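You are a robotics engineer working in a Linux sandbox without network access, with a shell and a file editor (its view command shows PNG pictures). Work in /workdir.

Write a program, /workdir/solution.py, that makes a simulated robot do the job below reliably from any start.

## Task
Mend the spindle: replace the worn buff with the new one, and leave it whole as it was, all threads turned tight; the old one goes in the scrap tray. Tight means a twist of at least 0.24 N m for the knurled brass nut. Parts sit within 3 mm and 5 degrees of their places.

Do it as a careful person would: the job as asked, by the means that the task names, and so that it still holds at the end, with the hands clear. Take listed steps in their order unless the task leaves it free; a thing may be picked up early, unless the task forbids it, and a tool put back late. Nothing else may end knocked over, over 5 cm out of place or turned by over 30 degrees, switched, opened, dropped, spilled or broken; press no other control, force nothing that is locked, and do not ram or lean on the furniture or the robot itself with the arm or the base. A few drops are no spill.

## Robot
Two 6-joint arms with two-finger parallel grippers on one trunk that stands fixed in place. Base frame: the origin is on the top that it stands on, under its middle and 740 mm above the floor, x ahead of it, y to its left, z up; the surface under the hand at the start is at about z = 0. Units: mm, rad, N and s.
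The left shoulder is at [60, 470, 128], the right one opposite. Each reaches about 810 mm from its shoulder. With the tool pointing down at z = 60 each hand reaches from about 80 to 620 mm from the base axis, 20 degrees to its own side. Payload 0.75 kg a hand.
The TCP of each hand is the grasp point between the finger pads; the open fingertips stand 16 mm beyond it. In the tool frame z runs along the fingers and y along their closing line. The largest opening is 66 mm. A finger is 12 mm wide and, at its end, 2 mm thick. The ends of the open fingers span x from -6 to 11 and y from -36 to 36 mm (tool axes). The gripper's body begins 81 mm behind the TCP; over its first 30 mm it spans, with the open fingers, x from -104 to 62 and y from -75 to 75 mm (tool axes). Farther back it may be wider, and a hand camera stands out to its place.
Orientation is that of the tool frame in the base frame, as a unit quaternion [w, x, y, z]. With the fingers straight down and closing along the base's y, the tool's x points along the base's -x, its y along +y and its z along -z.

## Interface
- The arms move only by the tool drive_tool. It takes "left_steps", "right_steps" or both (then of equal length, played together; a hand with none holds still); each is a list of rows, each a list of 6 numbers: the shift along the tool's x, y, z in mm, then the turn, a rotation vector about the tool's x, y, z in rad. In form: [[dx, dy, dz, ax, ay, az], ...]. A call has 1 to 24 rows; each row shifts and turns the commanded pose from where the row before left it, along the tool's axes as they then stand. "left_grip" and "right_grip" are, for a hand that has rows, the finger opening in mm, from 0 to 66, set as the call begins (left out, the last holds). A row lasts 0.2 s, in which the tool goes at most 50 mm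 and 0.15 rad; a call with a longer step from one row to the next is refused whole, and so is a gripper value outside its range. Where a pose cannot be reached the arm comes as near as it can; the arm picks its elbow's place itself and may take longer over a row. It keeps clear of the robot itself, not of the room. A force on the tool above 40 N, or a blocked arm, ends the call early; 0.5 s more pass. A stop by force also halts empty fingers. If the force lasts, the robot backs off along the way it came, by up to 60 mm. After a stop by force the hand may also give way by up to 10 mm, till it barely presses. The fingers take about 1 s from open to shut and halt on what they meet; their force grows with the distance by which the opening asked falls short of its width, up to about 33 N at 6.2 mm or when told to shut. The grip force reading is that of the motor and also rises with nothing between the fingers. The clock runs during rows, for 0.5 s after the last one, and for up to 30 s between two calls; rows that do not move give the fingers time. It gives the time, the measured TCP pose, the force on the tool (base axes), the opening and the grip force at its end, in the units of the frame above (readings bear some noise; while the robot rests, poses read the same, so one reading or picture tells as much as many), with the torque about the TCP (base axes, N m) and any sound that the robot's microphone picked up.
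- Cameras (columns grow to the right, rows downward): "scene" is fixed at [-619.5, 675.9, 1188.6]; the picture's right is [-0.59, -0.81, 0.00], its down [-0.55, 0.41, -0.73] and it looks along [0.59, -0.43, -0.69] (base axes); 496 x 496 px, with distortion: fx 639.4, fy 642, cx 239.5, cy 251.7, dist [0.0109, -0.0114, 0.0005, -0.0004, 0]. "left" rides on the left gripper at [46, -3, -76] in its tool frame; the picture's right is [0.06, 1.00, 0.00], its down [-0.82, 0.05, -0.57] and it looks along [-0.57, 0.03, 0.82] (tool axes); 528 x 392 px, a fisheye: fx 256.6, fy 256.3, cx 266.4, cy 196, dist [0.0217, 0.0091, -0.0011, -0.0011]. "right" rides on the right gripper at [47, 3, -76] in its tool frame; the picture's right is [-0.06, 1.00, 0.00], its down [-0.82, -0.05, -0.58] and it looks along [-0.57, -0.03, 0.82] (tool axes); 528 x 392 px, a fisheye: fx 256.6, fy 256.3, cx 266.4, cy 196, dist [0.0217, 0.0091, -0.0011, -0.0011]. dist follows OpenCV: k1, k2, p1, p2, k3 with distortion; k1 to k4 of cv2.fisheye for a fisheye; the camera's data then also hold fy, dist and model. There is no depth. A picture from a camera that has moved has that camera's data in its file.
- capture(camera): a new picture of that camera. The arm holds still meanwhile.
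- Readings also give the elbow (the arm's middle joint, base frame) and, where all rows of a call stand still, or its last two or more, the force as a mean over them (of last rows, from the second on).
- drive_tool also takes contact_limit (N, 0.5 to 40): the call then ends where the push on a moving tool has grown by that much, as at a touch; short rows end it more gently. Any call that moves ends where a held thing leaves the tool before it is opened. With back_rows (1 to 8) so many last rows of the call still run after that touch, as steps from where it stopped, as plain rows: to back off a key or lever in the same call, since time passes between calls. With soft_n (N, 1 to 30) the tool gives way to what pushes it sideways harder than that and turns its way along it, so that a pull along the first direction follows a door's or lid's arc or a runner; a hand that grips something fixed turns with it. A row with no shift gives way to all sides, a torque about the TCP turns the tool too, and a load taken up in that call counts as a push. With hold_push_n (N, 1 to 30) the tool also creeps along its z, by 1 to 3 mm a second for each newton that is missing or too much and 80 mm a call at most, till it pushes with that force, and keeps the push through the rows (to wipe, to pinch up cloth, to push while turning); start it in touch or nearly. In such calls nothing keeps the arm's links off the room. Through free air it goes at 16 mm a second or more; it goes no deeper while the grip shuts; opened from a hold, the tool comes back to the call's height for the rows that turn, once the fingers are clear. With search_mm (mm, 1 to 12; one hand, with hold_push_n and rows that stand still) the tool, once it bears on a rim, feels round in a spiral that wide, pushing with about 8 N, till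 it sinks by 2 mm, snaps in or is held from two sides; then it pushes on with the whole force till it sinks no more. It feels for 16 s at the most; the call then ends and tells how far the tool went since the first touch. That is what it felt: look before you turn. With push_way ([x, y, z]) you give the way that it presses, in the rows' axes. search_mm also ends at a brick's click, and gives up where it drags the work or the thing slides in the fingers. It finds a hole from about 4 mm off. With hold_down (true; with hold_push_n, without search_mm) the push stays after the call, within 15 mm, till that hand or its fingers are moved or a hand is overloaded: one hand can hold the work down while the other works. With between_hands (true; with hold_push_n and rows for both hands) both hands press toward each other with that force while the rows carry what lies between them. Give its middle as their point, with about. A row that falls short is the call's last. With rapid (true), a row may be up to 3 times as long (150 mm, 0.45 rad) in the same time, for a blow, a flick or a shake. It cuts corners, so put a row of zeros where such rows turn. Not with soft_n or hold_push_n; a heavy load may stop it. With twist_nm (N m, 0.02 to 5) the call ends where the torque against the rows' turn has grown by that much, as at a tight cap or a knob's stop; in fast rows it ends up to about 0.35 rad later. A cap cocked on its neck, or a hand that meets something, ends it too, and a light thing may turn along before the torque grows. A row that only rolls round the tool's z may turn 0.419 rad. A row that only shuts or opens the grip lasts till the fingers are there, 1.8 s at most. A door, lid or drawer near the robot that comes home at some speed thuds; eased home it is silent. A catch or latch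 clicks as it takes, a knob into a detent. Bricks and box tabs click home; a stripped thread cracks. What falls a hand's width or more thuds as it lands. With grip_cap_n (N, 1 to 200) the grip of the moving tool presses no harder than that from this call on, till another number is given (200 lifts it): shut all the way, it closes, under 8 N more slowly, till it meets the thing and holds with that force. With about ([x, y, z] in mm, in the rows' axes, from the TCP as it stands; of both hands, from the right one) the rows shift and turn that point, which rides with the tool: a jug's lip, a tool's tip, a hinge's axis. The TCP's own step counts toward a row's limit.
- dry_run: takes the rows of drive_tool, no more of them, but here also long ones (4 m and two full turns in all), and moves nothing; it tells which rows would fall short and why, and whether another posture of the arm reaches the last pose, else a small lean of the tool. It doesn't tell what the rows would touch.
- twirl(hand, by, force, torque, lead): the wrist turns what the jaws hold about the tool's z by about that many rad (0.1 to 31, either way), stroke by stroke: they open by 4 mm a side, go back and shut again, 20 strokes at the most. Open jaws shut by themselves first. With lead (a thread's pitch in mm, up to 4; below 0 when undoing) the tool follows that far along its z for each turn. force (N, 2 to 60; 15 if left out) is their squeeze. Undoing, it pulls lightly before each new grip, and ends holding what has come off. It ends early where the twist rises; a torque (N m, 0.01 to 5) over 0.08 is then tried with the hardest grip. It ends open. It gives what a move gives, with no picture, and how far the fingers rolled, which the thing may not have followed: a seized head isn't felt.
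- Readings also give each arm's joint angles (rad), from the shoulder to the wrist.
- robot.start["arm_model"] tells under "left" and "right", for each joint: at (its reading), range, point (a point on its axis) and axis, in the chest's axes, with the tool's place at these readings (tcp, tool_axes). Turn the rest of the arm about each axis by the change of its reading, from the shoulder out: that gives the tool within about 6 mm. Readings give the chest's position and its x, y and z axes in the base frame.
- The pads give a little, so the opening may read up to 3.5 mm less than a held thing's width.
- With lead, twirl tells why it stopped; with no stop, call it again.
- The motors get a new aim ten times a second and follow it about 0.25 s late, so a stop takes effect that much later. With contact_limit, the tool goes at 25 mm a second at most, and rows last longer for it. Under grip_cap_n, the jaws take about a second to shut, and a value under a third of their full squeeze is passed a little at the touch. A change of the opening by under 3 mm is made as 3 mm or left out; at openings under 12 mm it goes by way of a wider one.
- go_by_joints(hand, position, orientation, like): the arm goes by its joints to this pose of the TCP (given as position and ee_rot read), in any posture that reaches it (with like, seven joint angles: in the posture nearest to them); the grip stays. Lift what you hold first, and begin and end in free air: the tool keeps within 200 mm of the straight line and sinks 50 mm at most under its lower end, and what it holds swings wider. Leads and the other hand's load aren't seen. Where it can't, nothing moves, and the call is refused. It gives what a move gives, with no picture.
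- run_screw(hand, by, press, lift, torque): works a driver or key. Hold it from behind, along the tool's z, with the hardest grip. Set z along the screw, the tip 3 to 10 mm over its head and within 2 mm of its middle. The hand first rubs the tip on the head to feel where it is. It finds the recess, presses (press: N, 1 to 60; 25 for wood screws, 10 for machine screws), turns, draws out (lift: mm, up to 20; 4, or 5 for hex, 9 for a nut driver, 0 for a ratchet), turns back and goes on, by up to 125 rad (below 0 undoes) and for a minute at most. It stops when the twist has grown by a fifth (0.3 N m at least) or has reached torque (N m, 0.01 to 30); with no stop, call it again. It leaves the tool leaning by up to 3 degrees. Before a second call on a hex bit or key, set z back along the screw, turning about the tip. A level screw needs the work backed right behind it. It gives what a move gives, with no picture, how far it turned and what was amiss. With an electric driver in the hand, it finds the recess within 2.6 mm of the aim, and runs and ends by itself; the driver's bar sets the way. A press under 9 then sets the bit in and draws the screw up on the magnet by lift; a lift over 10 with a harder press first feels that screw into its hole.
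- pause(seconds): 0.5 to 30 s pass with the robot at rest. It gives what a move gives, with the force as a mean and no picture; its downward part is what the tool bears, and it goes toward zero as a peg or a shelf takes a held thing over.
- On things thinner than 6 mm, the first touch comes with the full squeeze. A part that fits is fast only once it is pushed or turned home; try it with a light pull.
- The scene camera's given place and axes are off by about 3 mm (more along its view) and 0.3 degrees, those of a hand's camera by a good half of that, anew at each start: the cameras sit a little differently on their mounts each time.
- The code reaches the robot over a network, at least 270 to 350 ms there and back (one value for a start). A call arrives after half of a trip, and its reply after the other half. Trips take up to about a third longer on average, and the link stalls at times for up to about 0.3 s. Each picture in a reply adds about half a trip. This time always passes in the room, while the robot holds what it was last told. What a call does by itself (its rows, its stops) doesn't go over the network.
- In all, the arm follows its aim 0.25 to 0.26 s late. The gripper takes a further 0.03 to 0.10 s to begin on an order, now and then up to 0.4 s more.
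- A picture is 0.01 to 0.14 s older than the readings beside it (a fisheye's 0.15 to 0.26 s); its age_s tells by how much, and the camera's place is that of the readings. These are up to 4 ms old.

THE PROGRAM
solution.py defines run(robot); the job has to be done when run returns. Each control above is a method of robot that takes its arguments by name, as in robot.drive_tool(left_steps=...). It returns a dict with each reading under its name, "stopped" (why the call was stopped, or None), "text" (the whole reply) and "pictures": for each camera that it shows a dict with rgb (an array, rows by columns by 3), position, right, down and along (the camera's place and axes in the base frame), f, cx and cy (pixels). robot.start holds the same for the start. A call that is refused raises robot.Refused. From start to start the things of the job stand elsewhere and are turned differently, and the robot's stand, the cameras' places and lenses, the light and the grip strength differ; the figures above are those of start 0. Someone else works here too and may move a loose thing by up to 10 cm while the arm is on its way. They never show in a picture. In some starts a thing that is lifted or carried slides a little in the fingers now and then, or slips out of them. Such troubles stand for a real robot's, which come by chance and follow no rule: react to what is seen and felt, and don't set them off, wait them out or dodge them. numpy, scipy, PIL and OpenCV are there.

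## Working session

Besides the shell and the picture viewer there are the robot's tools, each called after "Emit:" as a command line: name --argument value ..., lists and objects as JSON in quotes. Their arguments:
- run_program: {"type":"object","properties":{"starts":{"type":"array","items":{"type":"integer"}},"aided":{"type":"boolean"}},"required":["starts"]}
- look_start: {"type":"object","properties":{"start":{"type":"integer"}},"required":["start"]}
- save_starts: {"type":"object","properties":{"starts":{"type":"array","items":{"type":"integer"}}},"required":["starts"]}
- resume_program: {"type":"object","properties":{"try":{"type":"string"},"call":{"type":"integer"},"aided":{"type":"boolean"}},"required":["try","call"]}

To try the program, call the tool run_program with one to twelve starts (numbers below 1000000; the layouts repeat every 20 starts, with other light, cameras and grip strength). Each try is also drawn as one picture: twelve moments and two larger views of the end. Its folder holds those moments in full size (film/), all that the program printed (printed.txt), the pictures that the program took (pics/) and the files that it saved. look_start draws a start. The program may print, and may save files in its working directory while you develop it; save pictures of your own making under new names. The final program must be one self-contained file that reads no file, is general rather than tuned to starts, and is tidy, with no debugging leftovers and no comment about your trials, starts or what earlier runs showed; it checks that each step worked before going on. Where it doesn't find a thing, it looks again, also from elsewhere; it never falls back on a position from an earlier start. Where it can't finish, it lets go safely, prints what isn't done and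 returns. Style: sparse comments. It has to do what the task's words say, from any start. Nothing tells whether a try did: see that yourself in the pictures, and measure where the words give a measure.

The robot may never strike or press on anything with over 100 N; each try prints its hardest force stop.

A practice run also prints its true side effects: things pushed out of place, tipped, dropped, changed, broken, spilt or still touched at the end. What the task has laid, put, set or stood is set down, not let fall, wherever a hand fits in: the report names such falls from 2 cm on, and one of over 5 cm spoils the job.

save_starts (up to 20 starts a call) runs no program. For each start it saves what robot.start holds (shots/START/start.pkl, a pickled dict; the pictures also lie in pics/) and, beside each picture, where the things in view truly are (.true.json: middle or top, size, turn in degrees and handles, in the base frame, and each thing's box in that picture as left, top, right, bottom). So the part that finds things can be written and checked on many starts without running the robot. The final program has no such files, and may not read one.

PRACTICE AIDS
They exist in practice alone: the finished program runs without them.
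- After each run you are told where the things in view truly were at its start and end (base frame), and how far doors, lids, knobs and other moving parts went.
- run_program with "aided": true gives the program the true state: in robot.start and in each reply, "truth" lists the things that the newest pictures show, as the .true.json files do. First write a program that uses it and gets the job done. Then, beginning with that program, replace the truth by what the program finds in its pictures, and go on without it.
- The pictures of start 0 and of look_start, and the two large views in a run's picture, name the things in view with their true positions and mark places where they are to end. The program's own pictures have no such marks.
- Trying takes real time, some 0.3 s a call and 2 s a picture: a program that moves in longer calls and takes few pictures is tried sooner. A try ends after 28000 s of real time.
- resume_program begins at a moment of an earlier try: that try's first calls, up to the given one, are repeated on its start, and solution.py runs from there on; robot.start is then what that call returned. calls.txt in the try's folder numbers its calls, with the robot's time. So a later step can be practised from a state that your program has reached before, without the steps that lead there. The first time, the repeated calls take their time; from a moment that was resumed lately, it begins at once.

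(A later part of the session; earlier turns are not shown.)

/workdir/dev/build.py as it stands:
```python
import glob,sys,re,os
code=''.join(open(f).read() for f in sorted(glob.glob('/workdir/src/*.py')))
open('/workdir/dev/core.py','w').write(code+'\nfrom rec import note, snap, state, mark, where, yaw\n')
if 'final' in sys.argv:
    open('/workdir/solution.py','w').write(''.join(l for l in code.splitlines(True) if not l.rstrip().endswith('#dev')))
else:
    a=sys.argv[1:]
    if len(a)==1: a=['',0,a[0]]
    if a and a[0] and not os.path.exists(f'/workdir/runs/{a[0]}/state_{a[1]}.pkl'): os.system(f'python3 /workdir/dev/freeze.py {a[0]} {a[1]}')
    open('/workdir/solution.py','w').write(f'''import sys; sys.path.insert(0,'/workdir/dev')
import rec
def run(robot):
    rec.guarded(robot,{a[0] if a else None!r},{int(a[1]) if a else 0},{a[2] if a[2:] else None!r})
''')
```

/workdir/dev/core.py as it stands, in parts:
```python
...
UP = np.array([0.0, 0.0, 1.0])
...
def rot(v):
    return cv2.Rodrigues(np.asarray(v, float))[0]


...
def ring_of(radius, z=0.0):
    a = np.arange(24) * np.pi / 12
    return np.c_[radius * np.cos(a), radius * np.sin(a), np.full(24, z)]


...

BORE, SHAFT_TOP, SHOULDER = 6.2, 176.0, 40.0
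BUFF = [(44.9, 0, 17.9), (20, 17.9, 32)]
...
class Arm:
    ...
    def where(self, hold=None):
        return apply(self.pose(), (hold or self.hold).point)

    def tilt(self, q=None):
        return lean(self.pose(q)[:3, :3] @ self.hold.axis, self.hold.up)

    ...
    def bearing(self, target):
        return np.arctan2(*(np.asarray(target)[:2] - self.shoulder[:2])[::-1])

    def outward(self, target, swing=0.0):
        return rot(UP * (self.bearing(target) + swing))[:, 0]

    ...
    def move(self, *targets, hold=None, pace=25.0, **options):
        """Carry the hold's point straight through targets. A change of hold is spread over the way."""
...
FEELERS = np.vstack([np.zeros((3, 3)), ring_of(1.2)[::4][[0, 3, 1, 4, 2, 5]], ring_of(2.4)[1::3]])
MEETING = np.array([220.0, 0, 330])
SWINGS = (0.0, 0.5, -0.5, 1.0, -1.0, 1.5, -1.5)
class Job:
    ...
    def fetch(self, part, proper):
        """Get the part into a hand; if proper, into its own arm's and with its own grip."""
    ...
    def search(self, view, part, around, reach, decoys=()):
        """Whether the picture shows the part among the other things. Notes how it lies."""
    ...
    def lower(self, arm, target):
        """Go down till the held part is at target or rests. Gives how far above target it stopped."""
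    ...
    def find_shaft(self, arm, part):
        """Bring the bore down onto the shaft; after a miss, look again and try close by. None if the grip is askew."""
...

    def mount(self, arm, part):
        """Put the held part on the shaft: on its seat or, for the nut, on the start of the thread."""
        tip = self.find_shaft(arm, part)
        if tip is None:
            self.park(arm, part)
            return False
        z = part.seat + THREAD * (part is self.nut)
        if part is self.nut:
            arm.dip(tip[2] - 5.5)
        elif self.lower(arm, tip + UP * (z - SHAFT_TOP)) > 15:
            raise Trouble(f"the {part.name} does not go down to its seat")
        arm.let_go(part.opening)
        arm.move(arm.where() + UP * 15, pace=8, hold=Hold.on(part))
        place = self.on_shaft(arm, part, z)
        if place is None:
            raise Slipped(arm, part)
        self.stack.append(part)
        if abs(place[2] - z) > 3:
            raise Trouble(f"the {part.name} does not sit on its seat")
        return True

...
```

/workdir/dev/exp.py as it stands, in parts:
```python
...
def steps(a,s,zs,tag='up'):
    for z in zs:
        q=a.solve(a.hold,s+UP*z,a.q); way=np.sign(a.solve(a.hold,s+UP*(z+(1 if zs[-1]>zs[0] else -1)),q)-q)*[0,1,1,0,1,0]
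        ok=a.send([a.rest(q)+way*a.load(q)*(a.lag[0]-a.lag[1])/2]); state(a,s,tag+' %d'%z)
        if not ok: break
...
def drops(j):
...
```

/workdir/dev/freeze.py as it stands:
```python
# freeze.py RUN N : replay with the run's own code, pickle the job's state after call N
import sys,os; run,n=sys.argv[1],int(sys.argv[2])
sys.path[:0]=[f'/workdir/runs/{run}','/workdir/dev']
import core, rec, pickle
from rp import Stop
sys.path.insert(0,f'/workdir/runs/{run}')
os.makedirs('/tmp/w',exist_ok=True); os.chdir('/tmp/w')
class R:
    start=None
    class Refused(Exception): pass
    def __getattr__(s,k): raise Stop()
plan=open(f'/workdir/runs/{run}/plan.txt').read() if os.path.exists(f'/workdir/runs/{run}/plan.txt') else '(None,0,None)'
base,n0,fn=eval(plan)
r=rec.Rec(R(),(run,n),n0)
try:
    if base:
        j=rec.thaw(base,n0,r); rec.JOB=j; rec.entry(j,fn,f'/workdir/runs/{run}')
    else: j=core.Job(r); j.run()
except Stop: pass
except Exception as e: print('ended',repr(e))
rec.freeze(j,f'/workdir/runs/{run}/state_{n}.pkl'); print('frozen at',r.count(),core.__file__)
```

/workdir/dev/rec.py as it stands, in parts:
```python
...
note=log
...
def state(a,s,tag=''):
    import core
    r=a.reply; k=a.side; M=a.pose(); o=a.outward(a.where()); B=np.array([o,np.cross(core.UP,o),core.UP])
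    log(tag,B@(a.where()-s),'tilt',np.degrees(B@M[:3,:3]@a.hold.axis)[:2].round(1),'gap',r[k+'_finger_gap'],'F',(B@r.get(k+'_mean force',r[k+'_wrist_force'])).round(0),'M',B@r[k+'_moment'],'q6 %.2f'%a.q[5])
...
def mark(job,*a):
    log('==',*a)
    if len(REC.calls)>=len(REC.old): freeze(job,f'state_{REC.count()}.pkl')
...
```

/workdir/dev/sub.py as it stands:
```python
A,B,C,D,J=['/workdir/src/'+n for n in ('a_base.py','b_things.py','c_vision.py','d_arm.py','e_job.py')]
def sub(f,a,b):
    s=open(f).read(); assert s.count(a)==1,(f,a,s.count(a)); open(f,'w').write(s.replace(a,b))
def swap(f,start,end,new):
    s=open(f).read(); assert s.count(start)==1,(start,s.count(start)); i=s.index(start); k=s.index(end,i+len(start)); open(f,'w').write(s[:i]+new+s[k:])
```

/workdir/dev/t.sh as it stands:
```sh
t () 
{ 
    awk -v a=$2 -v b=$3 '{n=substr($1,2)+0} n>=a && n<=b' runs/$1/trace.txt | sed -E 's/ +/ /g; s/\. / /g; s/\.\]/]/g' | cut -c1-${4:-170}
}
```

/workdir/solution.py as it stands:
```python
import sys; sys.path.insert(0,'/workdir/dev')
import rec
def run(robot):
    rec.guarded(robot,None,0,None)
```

View /workdir/runs/033_start100/film.png

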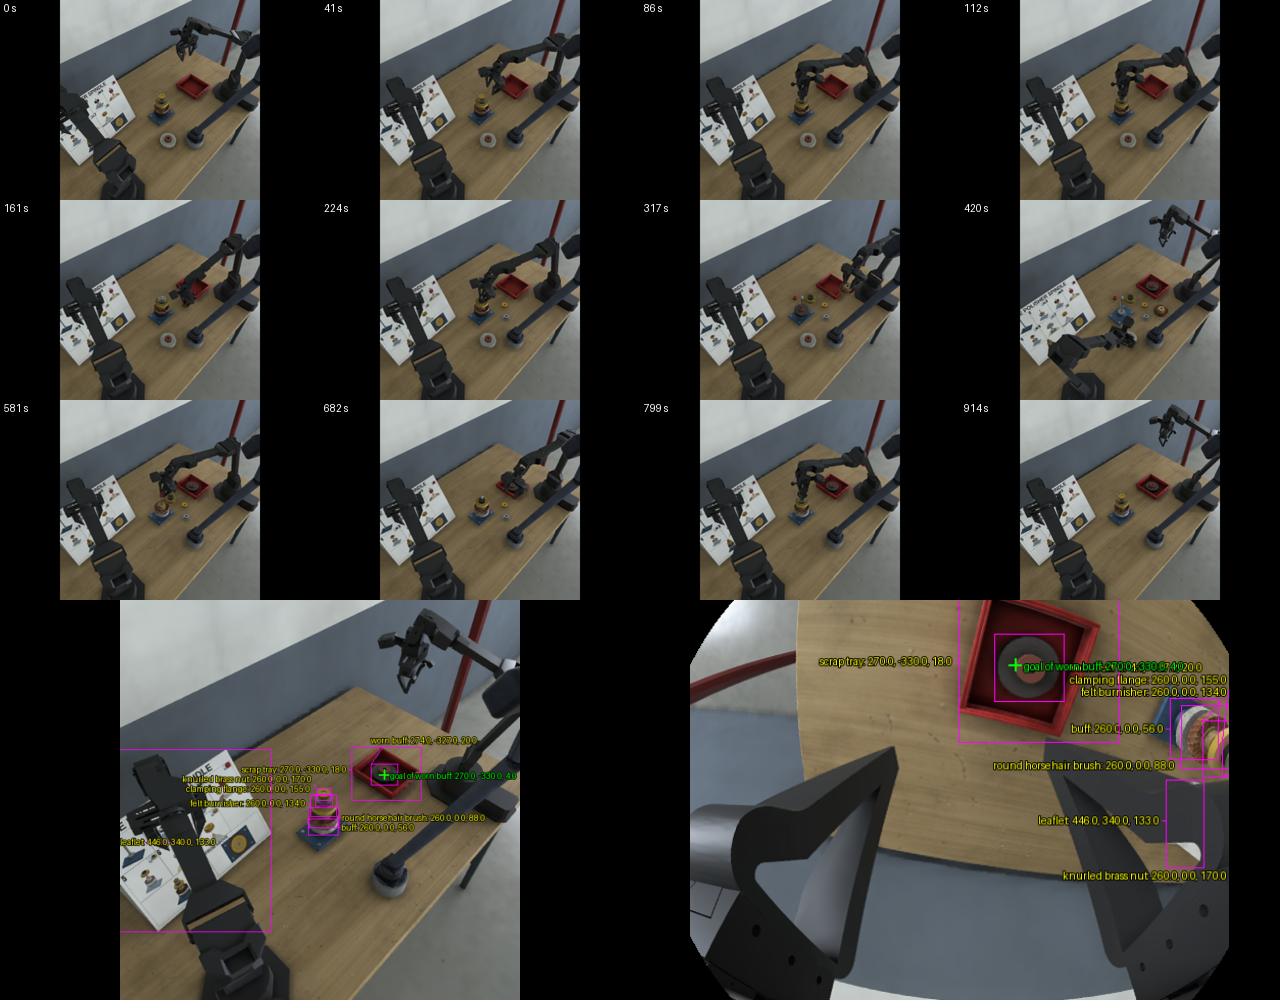

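Emit:
run_program --starts '[100,106,115,109,117,101]' --aided true

```text
start 100: the program ran to its end; ended at 596 s after 287 calls; force stops 0; side effects: none; picture: runs/034_start100/film.png
truly, at the start (base frame, mm): buff middle [104.0, 108.0, 16.0], turned -61.0 degrees; round horsehair brush middle [260.0, 0.0, 88.0], turned -90.0 degrees; felt burnisher middle [260.0, 0.0, 134.0], turned -90.0 degrees; clamping flange middle [260.0, 0.0, 155.0], turned -90.0 degrees; knurled brass nut middle [260.0, 0.0, 170.0], turned -90.0 degrees; worn buff middle [260.0, 0.0, 56.0], turned -90.0 degrees; scrap tray top [270.0, -330.0, 4.0], turned -90.0 degrees; leaflet middle [446.0, 340.0, 133.0], turned -86.0 degrees; scrap tray middle [270.0, -330.0, 18.0], turned -90.0 degrees
truly, at the end (base frame, mm): buff middle [260.0, 0.0, 56.0], turned -45.0 degrees; round horsehair brush middle [260.0, 0.0, 88.0], turned -91.0 degrees; spindle spacer middle [260.0, 0.0, 112.0], turned -92.0 degrees; felt burnisher middle [313.0, -140.0, 14.0], turned -105.0 degrees; clamping flange middle [138.0, -97.0, 7.0], turned -80.0 degrees; knurled brass nut middle [204.0, -163.0, 8.0], turned 178.0 degrees; worn buff middle [272.0, -327.0, 20.0], turned -123.0 degrees; scrap tray top [270.0, -330.0, 4.0], turned -90.0 degrees; leaflet middle [446.0, 340.0, 133.0], turned -86.0 degrees; scrap tray middle [270.0, -330.0, 18.0], turned -90.0 degrees
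Stopped: the spacer does not go down to its seat.
Not done: mount the spacer, mount the burnisher, mount the flange, mount the nut, tighten the nut

start 106: the program ran to its end; ended at 688 s after 328 calls; force stops 0; side effects: none; picture: runs/034_start106/film.png
truly, at the start (base frame, mm): buff middle [154.0, 94.0, 16.0], turned -57.0 degrees; round horsehair brush middle [310.0, 50.0, 88.0], turned -90.0 degrees; felt burnisher middle [310.0, 50.0, 134.0], turned -90.0 degrees; clamping flange middle [310.0, 50.0, 155.0], turned -90.0 degrees; knurled brass nut middle [310.0, 50.0, 170.0], turned -90.0 degrees; worn buff middle [310.0, 50.0, 56.0], turned -90.0 degrees; scrap tray top [320.0, -280.0, 4.0], turned -90.0 degrees; scrap tray middle [320.0, -280.0, 18.0], turned -90.0 degrees; leaflet middle [488.0, 301.0, 133.0], turned -92.0 degrees
truly, at the end (base frame, mm): buff middle [310.0, 50.0, 56.0], turned -39.0 degrees; round horsehair brush middle [310.0, 50.0, 88.0], turned -81.0 degrees; spindle spacer middle [310.0, 50.0, 112.0], turned -79.0 degrees; felt burnisher middle [281.0, 289.0, 14.0], turned -67.0 degrees; clamping flange middle [175.0, -2.0, 7.0], turned -99.0 degrees; knurled brass nut middle [226.0, 201.0, 8.0], turned 146.0 degrees; worn buff middle [327.0, -278.0, 20.0], turned -120.0 degrees; scrap tray top [321.0, -280.0, 4.0], turned -90.0 degrees; leaflet middle [488.0, 301.0, 133.0], turned -92.0 degrees; scrap tray middle [321.0, -280.0, 18.0], turned -90.0 degrees
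Stopped: the spacer does not go down to its seat.
Not done: mount the spacer, mount the burnisher, mount the flange, mount the nut, tighten the nut

start 115: the program ran to its end; ended at 1009 s after 496 calls; force stops 0; side effects: none; picture: runs/034_start115/film.png
truly, at the start (base frame, mm): buff middle [212.0, 266.0, 16.0], turned -111.0 degrees; round horsehair brush middle [160.0, 100.0, 88.0], turned -90.0 degrees; felt burnisher middle [160.0, 100.0, 134.0], turned -90.0 degrees; clamping flange middle [160.0, 100.0, 155.0], turned -90.0 degrees; knurled brass nut middle [160.0, 100.0, 170.0], turned -90.0 degrees; worn buff middle [160.0, 100.0, 56.0], turned -90.0 degrees; scrap tray top [170.0, -230.0, 4.0], turned -90.0 degrees; leaflet middle [430.0, 409.0, 133.0], turned -100.0 degrees; scrap tray middle [170.0, -230.0, 18.0], turned -90.0 degrees
truly, at the end (base frame, mm): buff middle [160.0, 100.0, 56.0], turned -134.0 degrees; round horsehair brush middle [160.0, 100.0, 88.0], turned -94.0 degrees; spindle spacer middle [160.0, 100.0, 112.0], turned -94.0 degrees; felt burnisher middle [160.0, 100.0, 134.0], turned -93.0 degrees; clamping flange middle [160.0, 100.0, 155.0], turned -93.0 degrees; knurled brass nut middle [160.0, 100.0, 170.0], turned 155.0 degrees; worn buff middle [168.0, -227.0, 20.0], turned -105.0 degrees; scrap tray top [170.0, -230.0, 4.0], turned -90.0 degrees; leaflet middle [430.0, 409.0, 133.0], turned -100.0 degrees; scrap tray middle [170.0, -230.0, 18.0], turned -90.0 degrees

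start 109: the program ran to its end; ended at 895 s after 429 calls; force stops 0; side effects: none; picture: runs/034_start109/film.png
truly, at the start (base frame, mm): buff middle [150.0, 192.0, 16.0], turned -58.0 degrees; round horsehair brush middle [160.0, 50.0, 88.0], turned -90.0 degrees; felt burnisher middle [160.0, 50.0, 134.0], turned -90.0 degrees; clamping flange middle [160.0, 50.0, 155.0], turned -90.0 degrees; knurled brass nut middle [160.0, 50.0, 170.0], turned -90.0 degrees; worn buff middle [160.0, 50.0, 56.0], turned -90.0 degrees; scrap tray top [170.0, -280.0, 4.0], turned -90.0 degrees; leaflet middle [443.0, 231.0, 133.0], turned -98.0 degrees; scrap tray middle [170.0, -280.0, 18.0], turned -90.0 degrees
truly, at the end (base frame, mm): buff middle [160.0, 50.0, 56.0], turned -58.0 degrees; round horsehair brush middle [160.0, 50.0, 88.0], turned -79.0 degrees; felt burnisher middle [160.0, 50.0, 134.0], turned -85.0 degrees; clamping flange middle [160.0, 50.0, 155.0], turned -99.0 degrees; knurled brass nut middle [160.0, 50.0, 170.0], turned 171.0 degrees; worn buff middle [180.0, -269.0, 20.0], turned -109.0 degrees; scrap tray top [170.0, -280.0, 4.0], turned -90.0 degrees; leaflet middle [443.0, 231.0, 133.0], turned -98.0 degrees; scrap tray middle [170.0, -280.0, 18.0], turned -90.0 degrees

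start 117: the program ran to its end; ended at 720 s after 360 calls; force stops 0; side effects: none; picture: runs/034_start117/film.png
truly, at the start (base frame, mm): buff middle [175.0, 252.0, 16.0], turned 124.0 degrees; round horsehair brush middle [310.0, -50.0, 88.0], turned -90.0 degrees; felt burnisher middle [310.0, -50.0, 134.0], turned -90.0 degrees; clamping flange middle [310.0, -50.0, 155.0], turned -90.0 degrees; knurled brass nut middle [310.0, -50.0, 170.0], turned -90.0 degrees; worn buff middle [310.0, -50.0, 56.0], turned -90.0 degrees; scrap tray top [320.0, -380.0, 4.0], turned -90.0 degrees; scrap tray middle [320.0, -380.0, 18.0], turned -90.0 degrees
truly, at the end (base frame, mm): buff middle [310.0, -50.0, 56.0], turned 115.0 degrees; round horsehair brush middle [310.0, -50.0, 88.0], turned -99.0 degrees; spindle spacer middle [310.0, -50.0, 112.0], turned -98.0 degrees; felt burnisher middle [359.0, -193.0, 14.0], turned -106.0 degrees; clamping flange middle [253.0, -173.0, 7.0], turned -92.0 degrees; knurled brass nut middle [166.0, -59.0, 8.0], turned -171.0 degrees; worn buff middle [323.0, -378.0, 20.0], turned -104.0 degrees; scrap tray top [320.0, -380.0, 4.0], turned -90.0 degrees; scrap tray middle [320.0, -380.0, 18.0], turned -90.0 degrees; leaflet middle [512.0, 142.0, 133.0], turned -93.0 degrees
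Stopped: the spacer does not go down to its seat.
Not done: mount the spacer, mount the burnisher, mount the flange, mount the nut, tighten the nut

start 101: the program ran to its end; ended at 846 s after 399 calls; force stops 0; side effects: none; picture: runs/034_start101/film.png
truly, at the start (base frame, mm): buff middle [123.0, 247.0, 16.0], turned -32.0 degrees; round horsehair brush middle [260.0, 0.0, 88.0], turned -90.0 degrees; felt burnisher middle [260.0, 0.0, 134.0], turned -90.0 degrees; clamping flange middle [260.0, 0.0, 155.0], turned -90.0 degrees; knurled brass nut middle [260.0, 0.0, 170.0], turned -90.0 degrees; worn buff middle [260.0, 0.0, 56.0], turned -90.0 degrees; scrap tray top [270.0, -330.0, 4.0], turned -90.0 degrees; scrap tray middle [270.0, -330.0, 18.0], turned -90.0 degrees; leaflet middle [518.0, 300.0, 133.0], turned -106.0 degrees
truly, at the end (base frame, mm): buff middle [260.0, 0.0, 56.0], turned -29.0 degrees; round horsehair brush middle [260.0, 0.0, 88.0], turned -88.0 degrees; spindle spacer middle [260.0, 0.0, 112.0], turned -92.0 degrees; felt burnisher middle [128.0, 66.0, 14.0], turned -102.0 degrees; clamping flange middle [223.0, 237.0, 7.0], turned -77.0 degrees; knurled brass nut middle [116.0, 207.0, 8.0], turned 174.0 degrees; worn buff middle [277.0, -327.0, 20.0], turned -124.0 degrees; scrap tray top [270.0, -330.0, 4.0], turned -90.0 degrees; scrap tray middle [270.0, -330.0, 18.0], turned -90.0 degrees; leaflet middle [518.0, 300.0, 133.0], turned -106.0 degrees
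Stopped: the spacer does not go down to its seat.
Not done: mount the spacer, mount the burnisher, mount the flange, mount the nut, tighten the nut
```

```bash
cd /workdir && . dev/t.sh; for s in 100 106 117; do n=$(grep -n "== spacer mount" runs/034_start$s/trace.txt | tail -1 | cut -d: -f1); echo "--- $s"; tail -n +$n runs/034_start$s/trace.txt | grep -v "poise\|confirm\|way\|sight" | sed -E 's/ +/ /g; s/\. / /g; s/\.\]/]/g' | cut -c1-200 | tail -19; done
```

```text
--- 100
[252 526s] == spacer mount right
[263 546s] at [-1.52 0.95 -2.31] tilt [ 0.5 -0.5] gap 50.3 F [-1 -0 -2] M [-0 -0.06 -0.01] q6 0.01
[264 548s] grip spacer 24.8 32.6
[266 550s] held spacer 0.92/71 [-0.74 -0 -2 ] [ 0.04 -0.16 -0.02] gap 24.8
[269 557s] held spacer 0.94/71 [ 0.06 0 -0.04] [ 0.01 0.14 -0 ] gap 24.8
[269 557s] tip 0.69 [-0.02 0.23 0 ] [ -0.27 0.77 175.6 ]
[271 562s] hover [-0.43 -0.1 3.95] tilt [-0.5 -0.1] gap 24.8 F [-1 1 -2] M [-0.08 -0.05 -0.02] q6 -0.00
[272 564s] dip [-0.16 -0.95 -3.67] tilt [ 0.5 -0.1] gap 24.8 F [-3 0 -2] M [0.01 0 0.04] q6 0.00
[273 567s] # drive_tool stopped in row 8 (right hand): the force on the tool changed by as much as was asked; the []
[274 568s] lowered [-0.85 -0.64 57.02] tilt [-1.1 -0.1] gap 24.8 F [-0 0 -3] M [-0.05 -0.09 -0.01] q6 0.01
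[275 570s] # drive_tool stopped in row 5 (right hand): the force on the tool changed by as much as was asked; the []
[276 571s] lowered [-0.6 -0.25 56.45] tilt [-2.1 -0.2] gap 24.8 F [-2 -1 -3] M [ 0.01 -0.07 0 ] q6 0.01
[277 573s] # drive_tool stopped in row 6 (right hand): the force on the tool changed by as much as was asked; the []
[278 574s] lowered [-0.4 -0.52 56.5 ] tilt [-3.3 -0.1] gap 24.8 F [-0 1 -2] M [-0.03 -0.09 0 ] q6 0.01
[279 577s] # drive_tool stopped in row 6 (right hand): the force on the tool changed by as much as was asked; the []
[280 578s] lowered [-0.14 -0.48 56.45] tilt [-4.2 -0.1] gap 24.8 F [ 0 2 -3] M [-0.01 -0.12 -0.03] q6 0.01
[280 578s] FAILED the spacer does not go down to its seat [('run', 1063), ('finish', 1067), ('bring', 1080), ('mount', 1719)]
[281 582s] # drive_tool stopped in row 12 (right hand): the force on the tool changed by as much as was asked; the []
[287 596s] END
--- 106
[298 628s] held spacer 0.97/74 [-0 -0 -0.02] [ 0.19 -0.16 -0.07] gap 25.2
[298 628s] tip 1.00 [ 0.28 -0.16 0 ] [ 0.76 -0.51 175 ]
[305 643s] hover [0.5 0.64 2.91] tilt [-1.1 -0.1] gap 25.2 F [ 4 -0 1] M [-0.04 0.06 -0.02] q6 0.01
[306 645s] dip [0.97 0.13 1.79] tilt [-1.1 -0.2] gap 25.2 F [-2 -0 -0] M [0.06 0.01 0 ] q6 0.01
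[309 649s] held spacer 0.94/74 [ 0.03 0.04 -0.03] [ 0.01 0.19 -0 ] gap 25.2
[309 649s] tip 0.90 [-0.01 -0.23 0 ] [ 0.14 -0.71 175.56]
[312 656s] hover [-1.9 0.27 7.07] tilt [-1 -0.5] gap 25.2 F [ 1 -0 -0] M [-0.04 0.07 0.02] q6 -0.00
[313 658s] dip [-1 0.46 -2.92] tilt [ 0.2 -0.7] gap 25.2 F [-0 0 -2] M [-0.01 -0.01 0.03] q6 -0.00
[314 661s] # drive_tool stopped in row 8 (left hand): the force on the tool changed by as much as was asked; the c []
[315 662s] lowered [ 0.22 -0.04 56.75] tilt [-0.4 -0.4] gap 24.8 F [ 1 1 -1] M [-0.02 0.08 -0.01] q6 0.00
[316 665s] # drive_tool stopped in row 6 (left hand): the force on the tool changed by as much as was asked; the c []
[317 666s] lowered [ 1.18 -0.29 55.6 ] tilt [-2.1 -0.2] gap 24.8 F [ 0 1 -1] M [-0.01 0.08 -0.03] q6 -0.00
[318 668s] # drive_tool stopped in row 5 (left hand): the force on the tool changed by as much as was asked; the c []
[319 669s] lowered [ 0.61 0.04 56.11] tilt [-2.1 -0 ] gap 24.8 F [ 0 -0 0] M [-0.01 0.06 0.02] q6 -0.00
[320 671s] # drive_tool stopped in row 6 (left hand): the force on the tool changed by as much as was asked; the c []
[321 672s] lowered [ 1.54 -0.35 55.05] tilt [-3.3 0.1] gap 24.8 F [-0 0 -1] M [-0.01 0.03 -0.01] q6 -0.00
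[321 672s] FAILED the spacer does not go down to its seat [('run', 1063), ('finish', 1067), ('bring', 1080), ('mount', 1719)]
[322 674s] # drive_tool stopped in row 3 (left hand): the force on the tool changed by as much as was asked; the c []
[328 687s] END
--- 117
[327 658s] held spacer 0.97/79 [-0.04 -0.03 0.09] [ 0.05 -0.03 -0.02] gap 25.5
[327 658s] tip 0.92 [0.21 0.13 0 ] [ 0.68 0.37 175.7 ]
[333 670s] hover [-0.92 0.01 5.4 ] tilt [-0.9 0.7] gap 25.5 F [-1 -0 -1] M [-0.05 0.06 0.03] q6 0.02
[334 672s] dip [1.1 0.47 0.64] tilt [-0.3 0.8] gap 25.5 F [-2 -1 0] M [-0.03 -0.04 0 ] q6 0.02
[337 676s] held spacer 0.94/79 [-0.04 -0 0.03] [-0.04 -0.01 0.01] gap 25.5
[337 676s] tip 0.73 [0.03 0.2 0 ] [ -0.09 0.45 175.8 ]
[344 690s] hover [-1.86 -0.01 6.53] tilt [-0.6 -0.4] gap 25.5 F [-3 0 -1] M [-0.03 -0.04 0.05] q6 0.01
[345 692s] dip [-1.07 0.77 -4.52] tilt [ 0.7 -0.5] gap 25.5 F [-1 -1 -1] M [-0.03 0.07 0.04] q6 0.01
[346 695s] # drive_tool stopped in row 8 (right hand): the force on the tool changed by as much as was asked; the []
[347 696s] lowered [ 0.77 0.56 55.82] tilt [-1.5 -0.3] gap 24.9 F [ 2 0 -0] M [-0.01 0.02 0.02] q6 0.01
[348 698s] # drive_tool stopped in row 5 (right hand): the force on the tool changed by as much as was asked; the []
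[349 699s] lowered [ 0.83 0.74 55.34] tilt [-2.8 -0.2] gap 24.9 F [-1 -1 -2] M [-0.01 0.06 0.05] q6 0.01
[350 701s] # drive_tool stopped in row 5 (right hand): the force on the tool changed by as much as was asked; the []
[351 702s] lowered [ 1.28 0.9 55.44] tilt [-3.6 -0.3] gap 24.9 F [-3 -0 -2] M [-0.01 -0.04 0.03] q6 0.01
[352 704s] # drive_tool stopped in row 5 (right hand): the force on the tool changed by as much as was asked; the []
[353 705s] lowered [ 2 0.61 55.73] tilt [-4.5 -0.2] gap 24.9 F [-0 1 1] M [0.01 0.09 0.05] q6 0.01
[353 705s] FAILED the spacer does not go down to its seat [('run', 1063), ('finish', 1067), ('bring', 1080), ('mount', 1719)]
[354 707s] # drive_tool stopped in row 3 (right hand): the force on the tool changed by as much as was asked; the []
[360 720s] END
```

```bash
cd /workdir && cat > dev/t28.py <<'E'
import sys,re,glob
SEAT={'new buff':40,'brush':72,'spacer':104,'burnisher':120,'flange':148,'nut':162}
for f in sorted(g for p in sys.argv[1:] for g in glob.glob(f'runs/{p}*/trace.txt')):
    part=None; out=[]; stop=''
    for l in open(f):
        m=re.search(r'== (.*) (mount|park|scrap) (\w+)',l)
        if m: part=m[1] if m[2]=='mount' else None; 
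        if m and part and part!='nut': out.append('\n   '+part+' '+m[3][0]+':')
        if not part or part=='nut': continue
        if '# drive_tool' in l: stop='!F' if 'above' in l or 'exceed' in l else '!' if 'force' in l else '?'
        m=re.search(r'lowered \[(.*?)\] tilt \[(.*?)\]',l)
        if m:
            v=[float(x) for x in m[1].split()]; t=[float(x) for x in m[2].split()]
            out.append('%s%.0f(%.1f,%.1f)'%(stop,v[2]+SEAT[part],*t)); stop=''
    s=' '.join(out).split('\n')
    print(f.split('/')[1],' | '.join(x.strip() for x in s if '!' in x or '?' in x))
E
python3 dev/t28.py 034 026; grep -h "# drive_tool" runs/026*/trace.txt | grep -v "torque\|thud\|left the" | cut -c1-150 | head
```

```text
026_start21 
026_start22 spacer l: !159(-2.9,-0.2) 108(-0.8,-0.2)
026_start23 
026_start24 
026_start25 
026_start27 
026_start28 new buff l: !152(-1.0,-0.1) 39(0.1,-0.0)
026_start30 
026_start31 
026_start32 brush l: !158(-3.4,-0.0) 72(-0.4,0.2)
026_start33 
026_start34 new buff l: 41(-0.3,0.2) !147(-2.2,0.0) 42(-0.9,0.2)
034_start100 new buff l: !159(-1.4,-0.2) 40(-0.4,0.3) | brush r: !160(-2.2,0.7) !160(-4.2,0.3) !153(-5.0,0.1) 75(-0.4,-0.3) | spacer r: !161(-1.1,-0.1) !160(-2.1,-0.2) !160(-3.3,-0.1) !160(-4.2,-0.1)
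034_start101 new buff l: !160(-0.9,-0.6) !160(-2.3,-0.5) 43(-0.5,-0.3) | brush l: !142(-1.6,-0.3) 72(-0.4,0.0) | spacer l: !159(-1.5,-0.5) !159(-3.0,-0.4) !159(-3.6,-0.5) !159(-4.2,-0.1)
034_start106 new buff l: !160(-1.1,-0.3) 43(0.1,0.1) | spacer l: !161(-0.4,-0.4) !160(-2.1,-0.2) !160(-2.1,-0.0) !159(-3.3,0.1)
034_start109 new buff l: !160(-0.2,0.1) !153(-1.0,0.0) 39(-0.4,0.1)
034_start115 new buff l: !149(0.9,0.1) !40(0.7,0.2) | spacer l: !160(0.1,0.1) 104(-0.2,0.1)
034_start117 new buff l: !159(-1.2,-0.2) 41(-0.1,0.0) | brush r: !161(-1.7,0.5) !151(-3.4,0.4) 75(-1.3,0.3) | spacer r: !160(-1.5,-0.3) !159(-2.8,-0.2) !159(-3.6,-0.3) !160(-4.5,-0.2)
[299 614s]   # drive_tool stopped in row 11 (left hand): the force on the tool passed its limit at 43 N (the reading []
[39 74s]   # drive_tool stopped in row 6 (left hand): the force on the tool passed its limit at 55 N (the readings []
[239 491s]   # drive_tool stopped in row 8 (left hand): the force on the tool passed its limit at 45 N (the readings []
[261 522s]   # drive_tool stopped in row 11 (left hand): the force on the tool passed its limit at 48 N (the reading []
[241 503s]   # drive_tool stopped in row 11 (left hand): the force on the tool passed its limit at 45 N (the reading []
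```

```bash
cd /workdir; cat >> dev/exp.py <<'E'

def ledge(j):
    rng=np.random.default_rng(1)
    deliver,part=j.steps[0]; j.fetch(part,True); a=j.busy
    tip=j.find_shaft(a,part); j.tip=tip; mark(j,'on tip')
    ledge2(j)
def ledge2(j):
    rng=np.random.default_rng(1); a=j.busy; tip=j.tip
    o=a.outward(j.foot); s=np.cross(UP,o); L=tip-UP*16
    for amp,depth in [(3,4),(5,4),(3,8),(5,8)]*4:
        an=rng.uniform(0,6.28); off=(np.cos(an)*o+np.sin(an)*s)*2.5
        a.move(L+UP*8,pace=4,learn=False); a.move(L+UP*4+off,L-UP*depth+off,pace=3,learn=False)
        zs=[a.where()[2]-L[2]]; F=a.reply[a.side+'_wrist_force'][2]
        for d in (s,-s,s,o,-o,o,-s,s):
            if zs[-1]<-2: break
            a.move(L-UP*depth+d*amp,pace=3,learn=False); zs.append(a.where()[2]-L[2])
        note('TRY',amp,depth,np.round(zs,1),'tilt %.1f'%a.tilt(),'F',F,a.stop[:30])
E
grep "==" runs/034_start100/trace.txt | tail -4; python3 dev/build.py 034_start100 252 ledge
```

```text
[151 321s] == worn buff scrap right
[177 370s] == new buff mount left
[217 452s] == brush mount right
[252 526s] == spacer mount right
```

Emit:
resume_program --try "034_start100" --call 252 --aided true

```text
start 100: the program ran to its end; ended at 762 s after 101 calls; force stops 0; side effects: wp spacer is still touched; picture: runs/035_start100/film.png
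truly, at the start (base frame, mm): buff middle [104.0, 108.0, 16.0], turned -61.0 degrees; round horsehair brush middle [260.0, 0.0, 88.0], turned -90.0 degrees; felt burnisher middle [260.0, 0.0, 134.0], turned -90.0 degrees; clamping flange middle [260.0, 0.0, 155.0], turned -90.0 degrees; knurled brass nut middle [260.0, 0.0, 170.0], turned -90.0 degrees; worn buff middle [260.0, 0.0, 56.0], turned -90.0 degrees; scrap tray top [270.0, -330.0, 4.0], turned -90.0 degrees; leaflet middle [446.0, 340.0, 133.0], turned -86.0 degrees; scrap tray middle [270.0, -330.0, 18.0], turned -90.0 degrees
truly, at the end (base frame, mm): buff middle [260.0, 0.0, 56.0], turned -45.0 degrees; round horsehair brush middle [260.0, 0.0, 88.0], turned -91.0 degrees; spindle spacer middle [260.0, 0.0, 160.0], turned -90.0 degrees; felt burnisher middle [313.0, -140.0, 14.0], turned -105.0 degrees; clamping flange middle [138.0, -97.0, 7.0], turned -80.0 degrees; knurled brass nut middle [204.0, -163.0, 8.0], turned 178.0 degrees; worn buff middle [272.0, -327.0, 20.0], turned -123.0 degrees; scrap tray top [270.0, -330.0, 4.0], turned -90.0 degrees; leaflet middle [446.0, 340.0, 133.0], turned -86.0 degrees; scrap tray middle [270.0, -330.0, 18.0], turned -90.0 degrees
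```

```bash
cd /workdir && grep "TRY\|FAIL\|==\|#" runs/035_start100/trace.txt | sed -E 's/ +/ /g' | cut -c1-150
```

```text
[270 560s] == on tip
[272 565s] TRY 3 4 [-4.9] tilt 0.1 F -1.5 
[277 576s] TRY 5 4 [ 0.5 0.6 0.9 -5.7] tilt 0.6 F 7.0 
[285 597s] TRY 3 8 [ 0.7 0.8 0.7 0.7 0.6 -1.9 -8. ] tilt 0.7 F 6.8 
[287 602s] TRY 5 8 [-6.6] tilt 0.6 F 1.1 
[294 618s] TRY 3 4 [ 0.5 0.5 0.5 0.5 0.5 -2.5] tilt 0.3 F 4.0 
[299 630s] TRY 5 4 [ 0.5 0.5 0.2 -5.6] tilt 0.4 F 1.7 
[305 645s] TRY 3 8 [ 0.5 0.6 0.5 0.6 -8.4] tilt 0.9 F 7.1 
[309 655s] TRY 5 8 [ 0.7 0.6 -6.9] tilt 0.5 F 3.9 
[311 661s] TRY 3 4 [-3.5] tilt 0.2 F -3.1 
[319 680s] TRY 5 4 [ 0.6 0.6 0.7 0.7 0.7 -0.7 -3. ] tilt 1.1 F 6.9 
[326 697s] TRY 3 8 [ 0.6 0.7 0.6 0.7 0.5 -4.1] tilt 0.7 F 8.5 
[328 703s] TRY 5 8 [-5.6] tilt 0.3 F -3.9 
[335 718s] TRY 3 4 [ 0.7 0.7 0.7 0.6 0.7 -2.6] tilt 0.3 F 1.7 
[342 734s] TRY 5 4 [ 0.5 0.6 0.6 0.5 -1.5 -2.8] tilt 0.6 F 3.3 
[350 754s] TRY 3 8 [ 0.8 0.7 0.7 0.7 0.6 -0.3 -7.7] tilt 0.9 F 6.7 
[353 762s] TRY 5 8 [ 0.6 -7.9] tilt 0.6 F 3.2 
```

```bash
cd /workdir && cat > /tmp/e.py <<'E'
import sys; sys.path.insert(0,'dev')
from sub import *
sub(B,'BORE, SHAFT_TOP, SHOULDER = 6.2, 176.0, 40.0','BORE, SHAFT_TOP, THREAD_END, SHOULDER = 6.2, 176.0, 160.0, 40.0')
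sub(J,'''MEETING = ''','''SWAYS = np.vstack([np.zeros(3)] + [ring_of(r)[[12, 0, 12, 6, 18, 6, 15, 3, 15, 9, 21, 9]] for r in (5, 7)])
MEETING = ''')
sub(J,'''    def mount(self, arm, part):
''','''    def slide_on(self, arm, tip, z):
        """Lower the held part to height z. Its bore may catch at the thread's end; it is swayed there till it drops."""
        below = tip + UP * (THREAD_END - 8 - SHAFT_TOP)
        for sway in SWAYS @ rot(-UP * arm.bearing(self.foot)):
            arm.move(below + sway, pace=3, learn=False)
            state(arm, below, "swayed")  #dev
            if arm.where()[2] < below[2] + 4 and self.lower(arm, tip + UP * (z - SHAFT_TOP)) < 15:
                return True
        return False

    def mount(self, arm, part):
''')
sub(J,"elif self.lower(arm, tip + UP * (z - SHAFT_TOP)) > 15:","elif not self.slide_on(arm, tip, z):")
E
python3 /tmp/e.py && python3 dev/build.py && . dev/t.sh && f=$(grep -l "at 55 N" runs/026*/trace.txt) && echo $f && t $(basename $(dirname $f)) 30 44 200
```

```text
runs/026_start25/trace.txt
[30 57s] grip new buff 38.0 32.6
[32 59s] held new buff 0.83/228 [-0.21 -0.09 1.4 ] [-0.21 0.71 0 ] gap 38.0
[32 59s] spot left [145 180 0] room 22
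[33 62s] # drive_tool stopped in row 6 (left hand): the held thing left the tool; the commanded pose is now the []
[34 63s] == slipped
[39 74s] # drive_tool stopped in row 6 (left hand): the force on the tool passed its limit at 55 N (the readings []
[41 75s] on shaft new buff 0.36/131 [-0.13 -0.47 37.87] hand [ 2.08 -2.41 75.15] exp 40.0
[44 82s] confirm new buff 0.97/272 wood 1.00 [-0.07 0.24 3.37] z 3.4 tilt 0.6 tone [ 0.29 -0.15 0.23]
[44 82s] found new buff [205.48 329.6 3.37] off by [-0.72 -0.41 3.37]
[44 82s] == new buff park left
```

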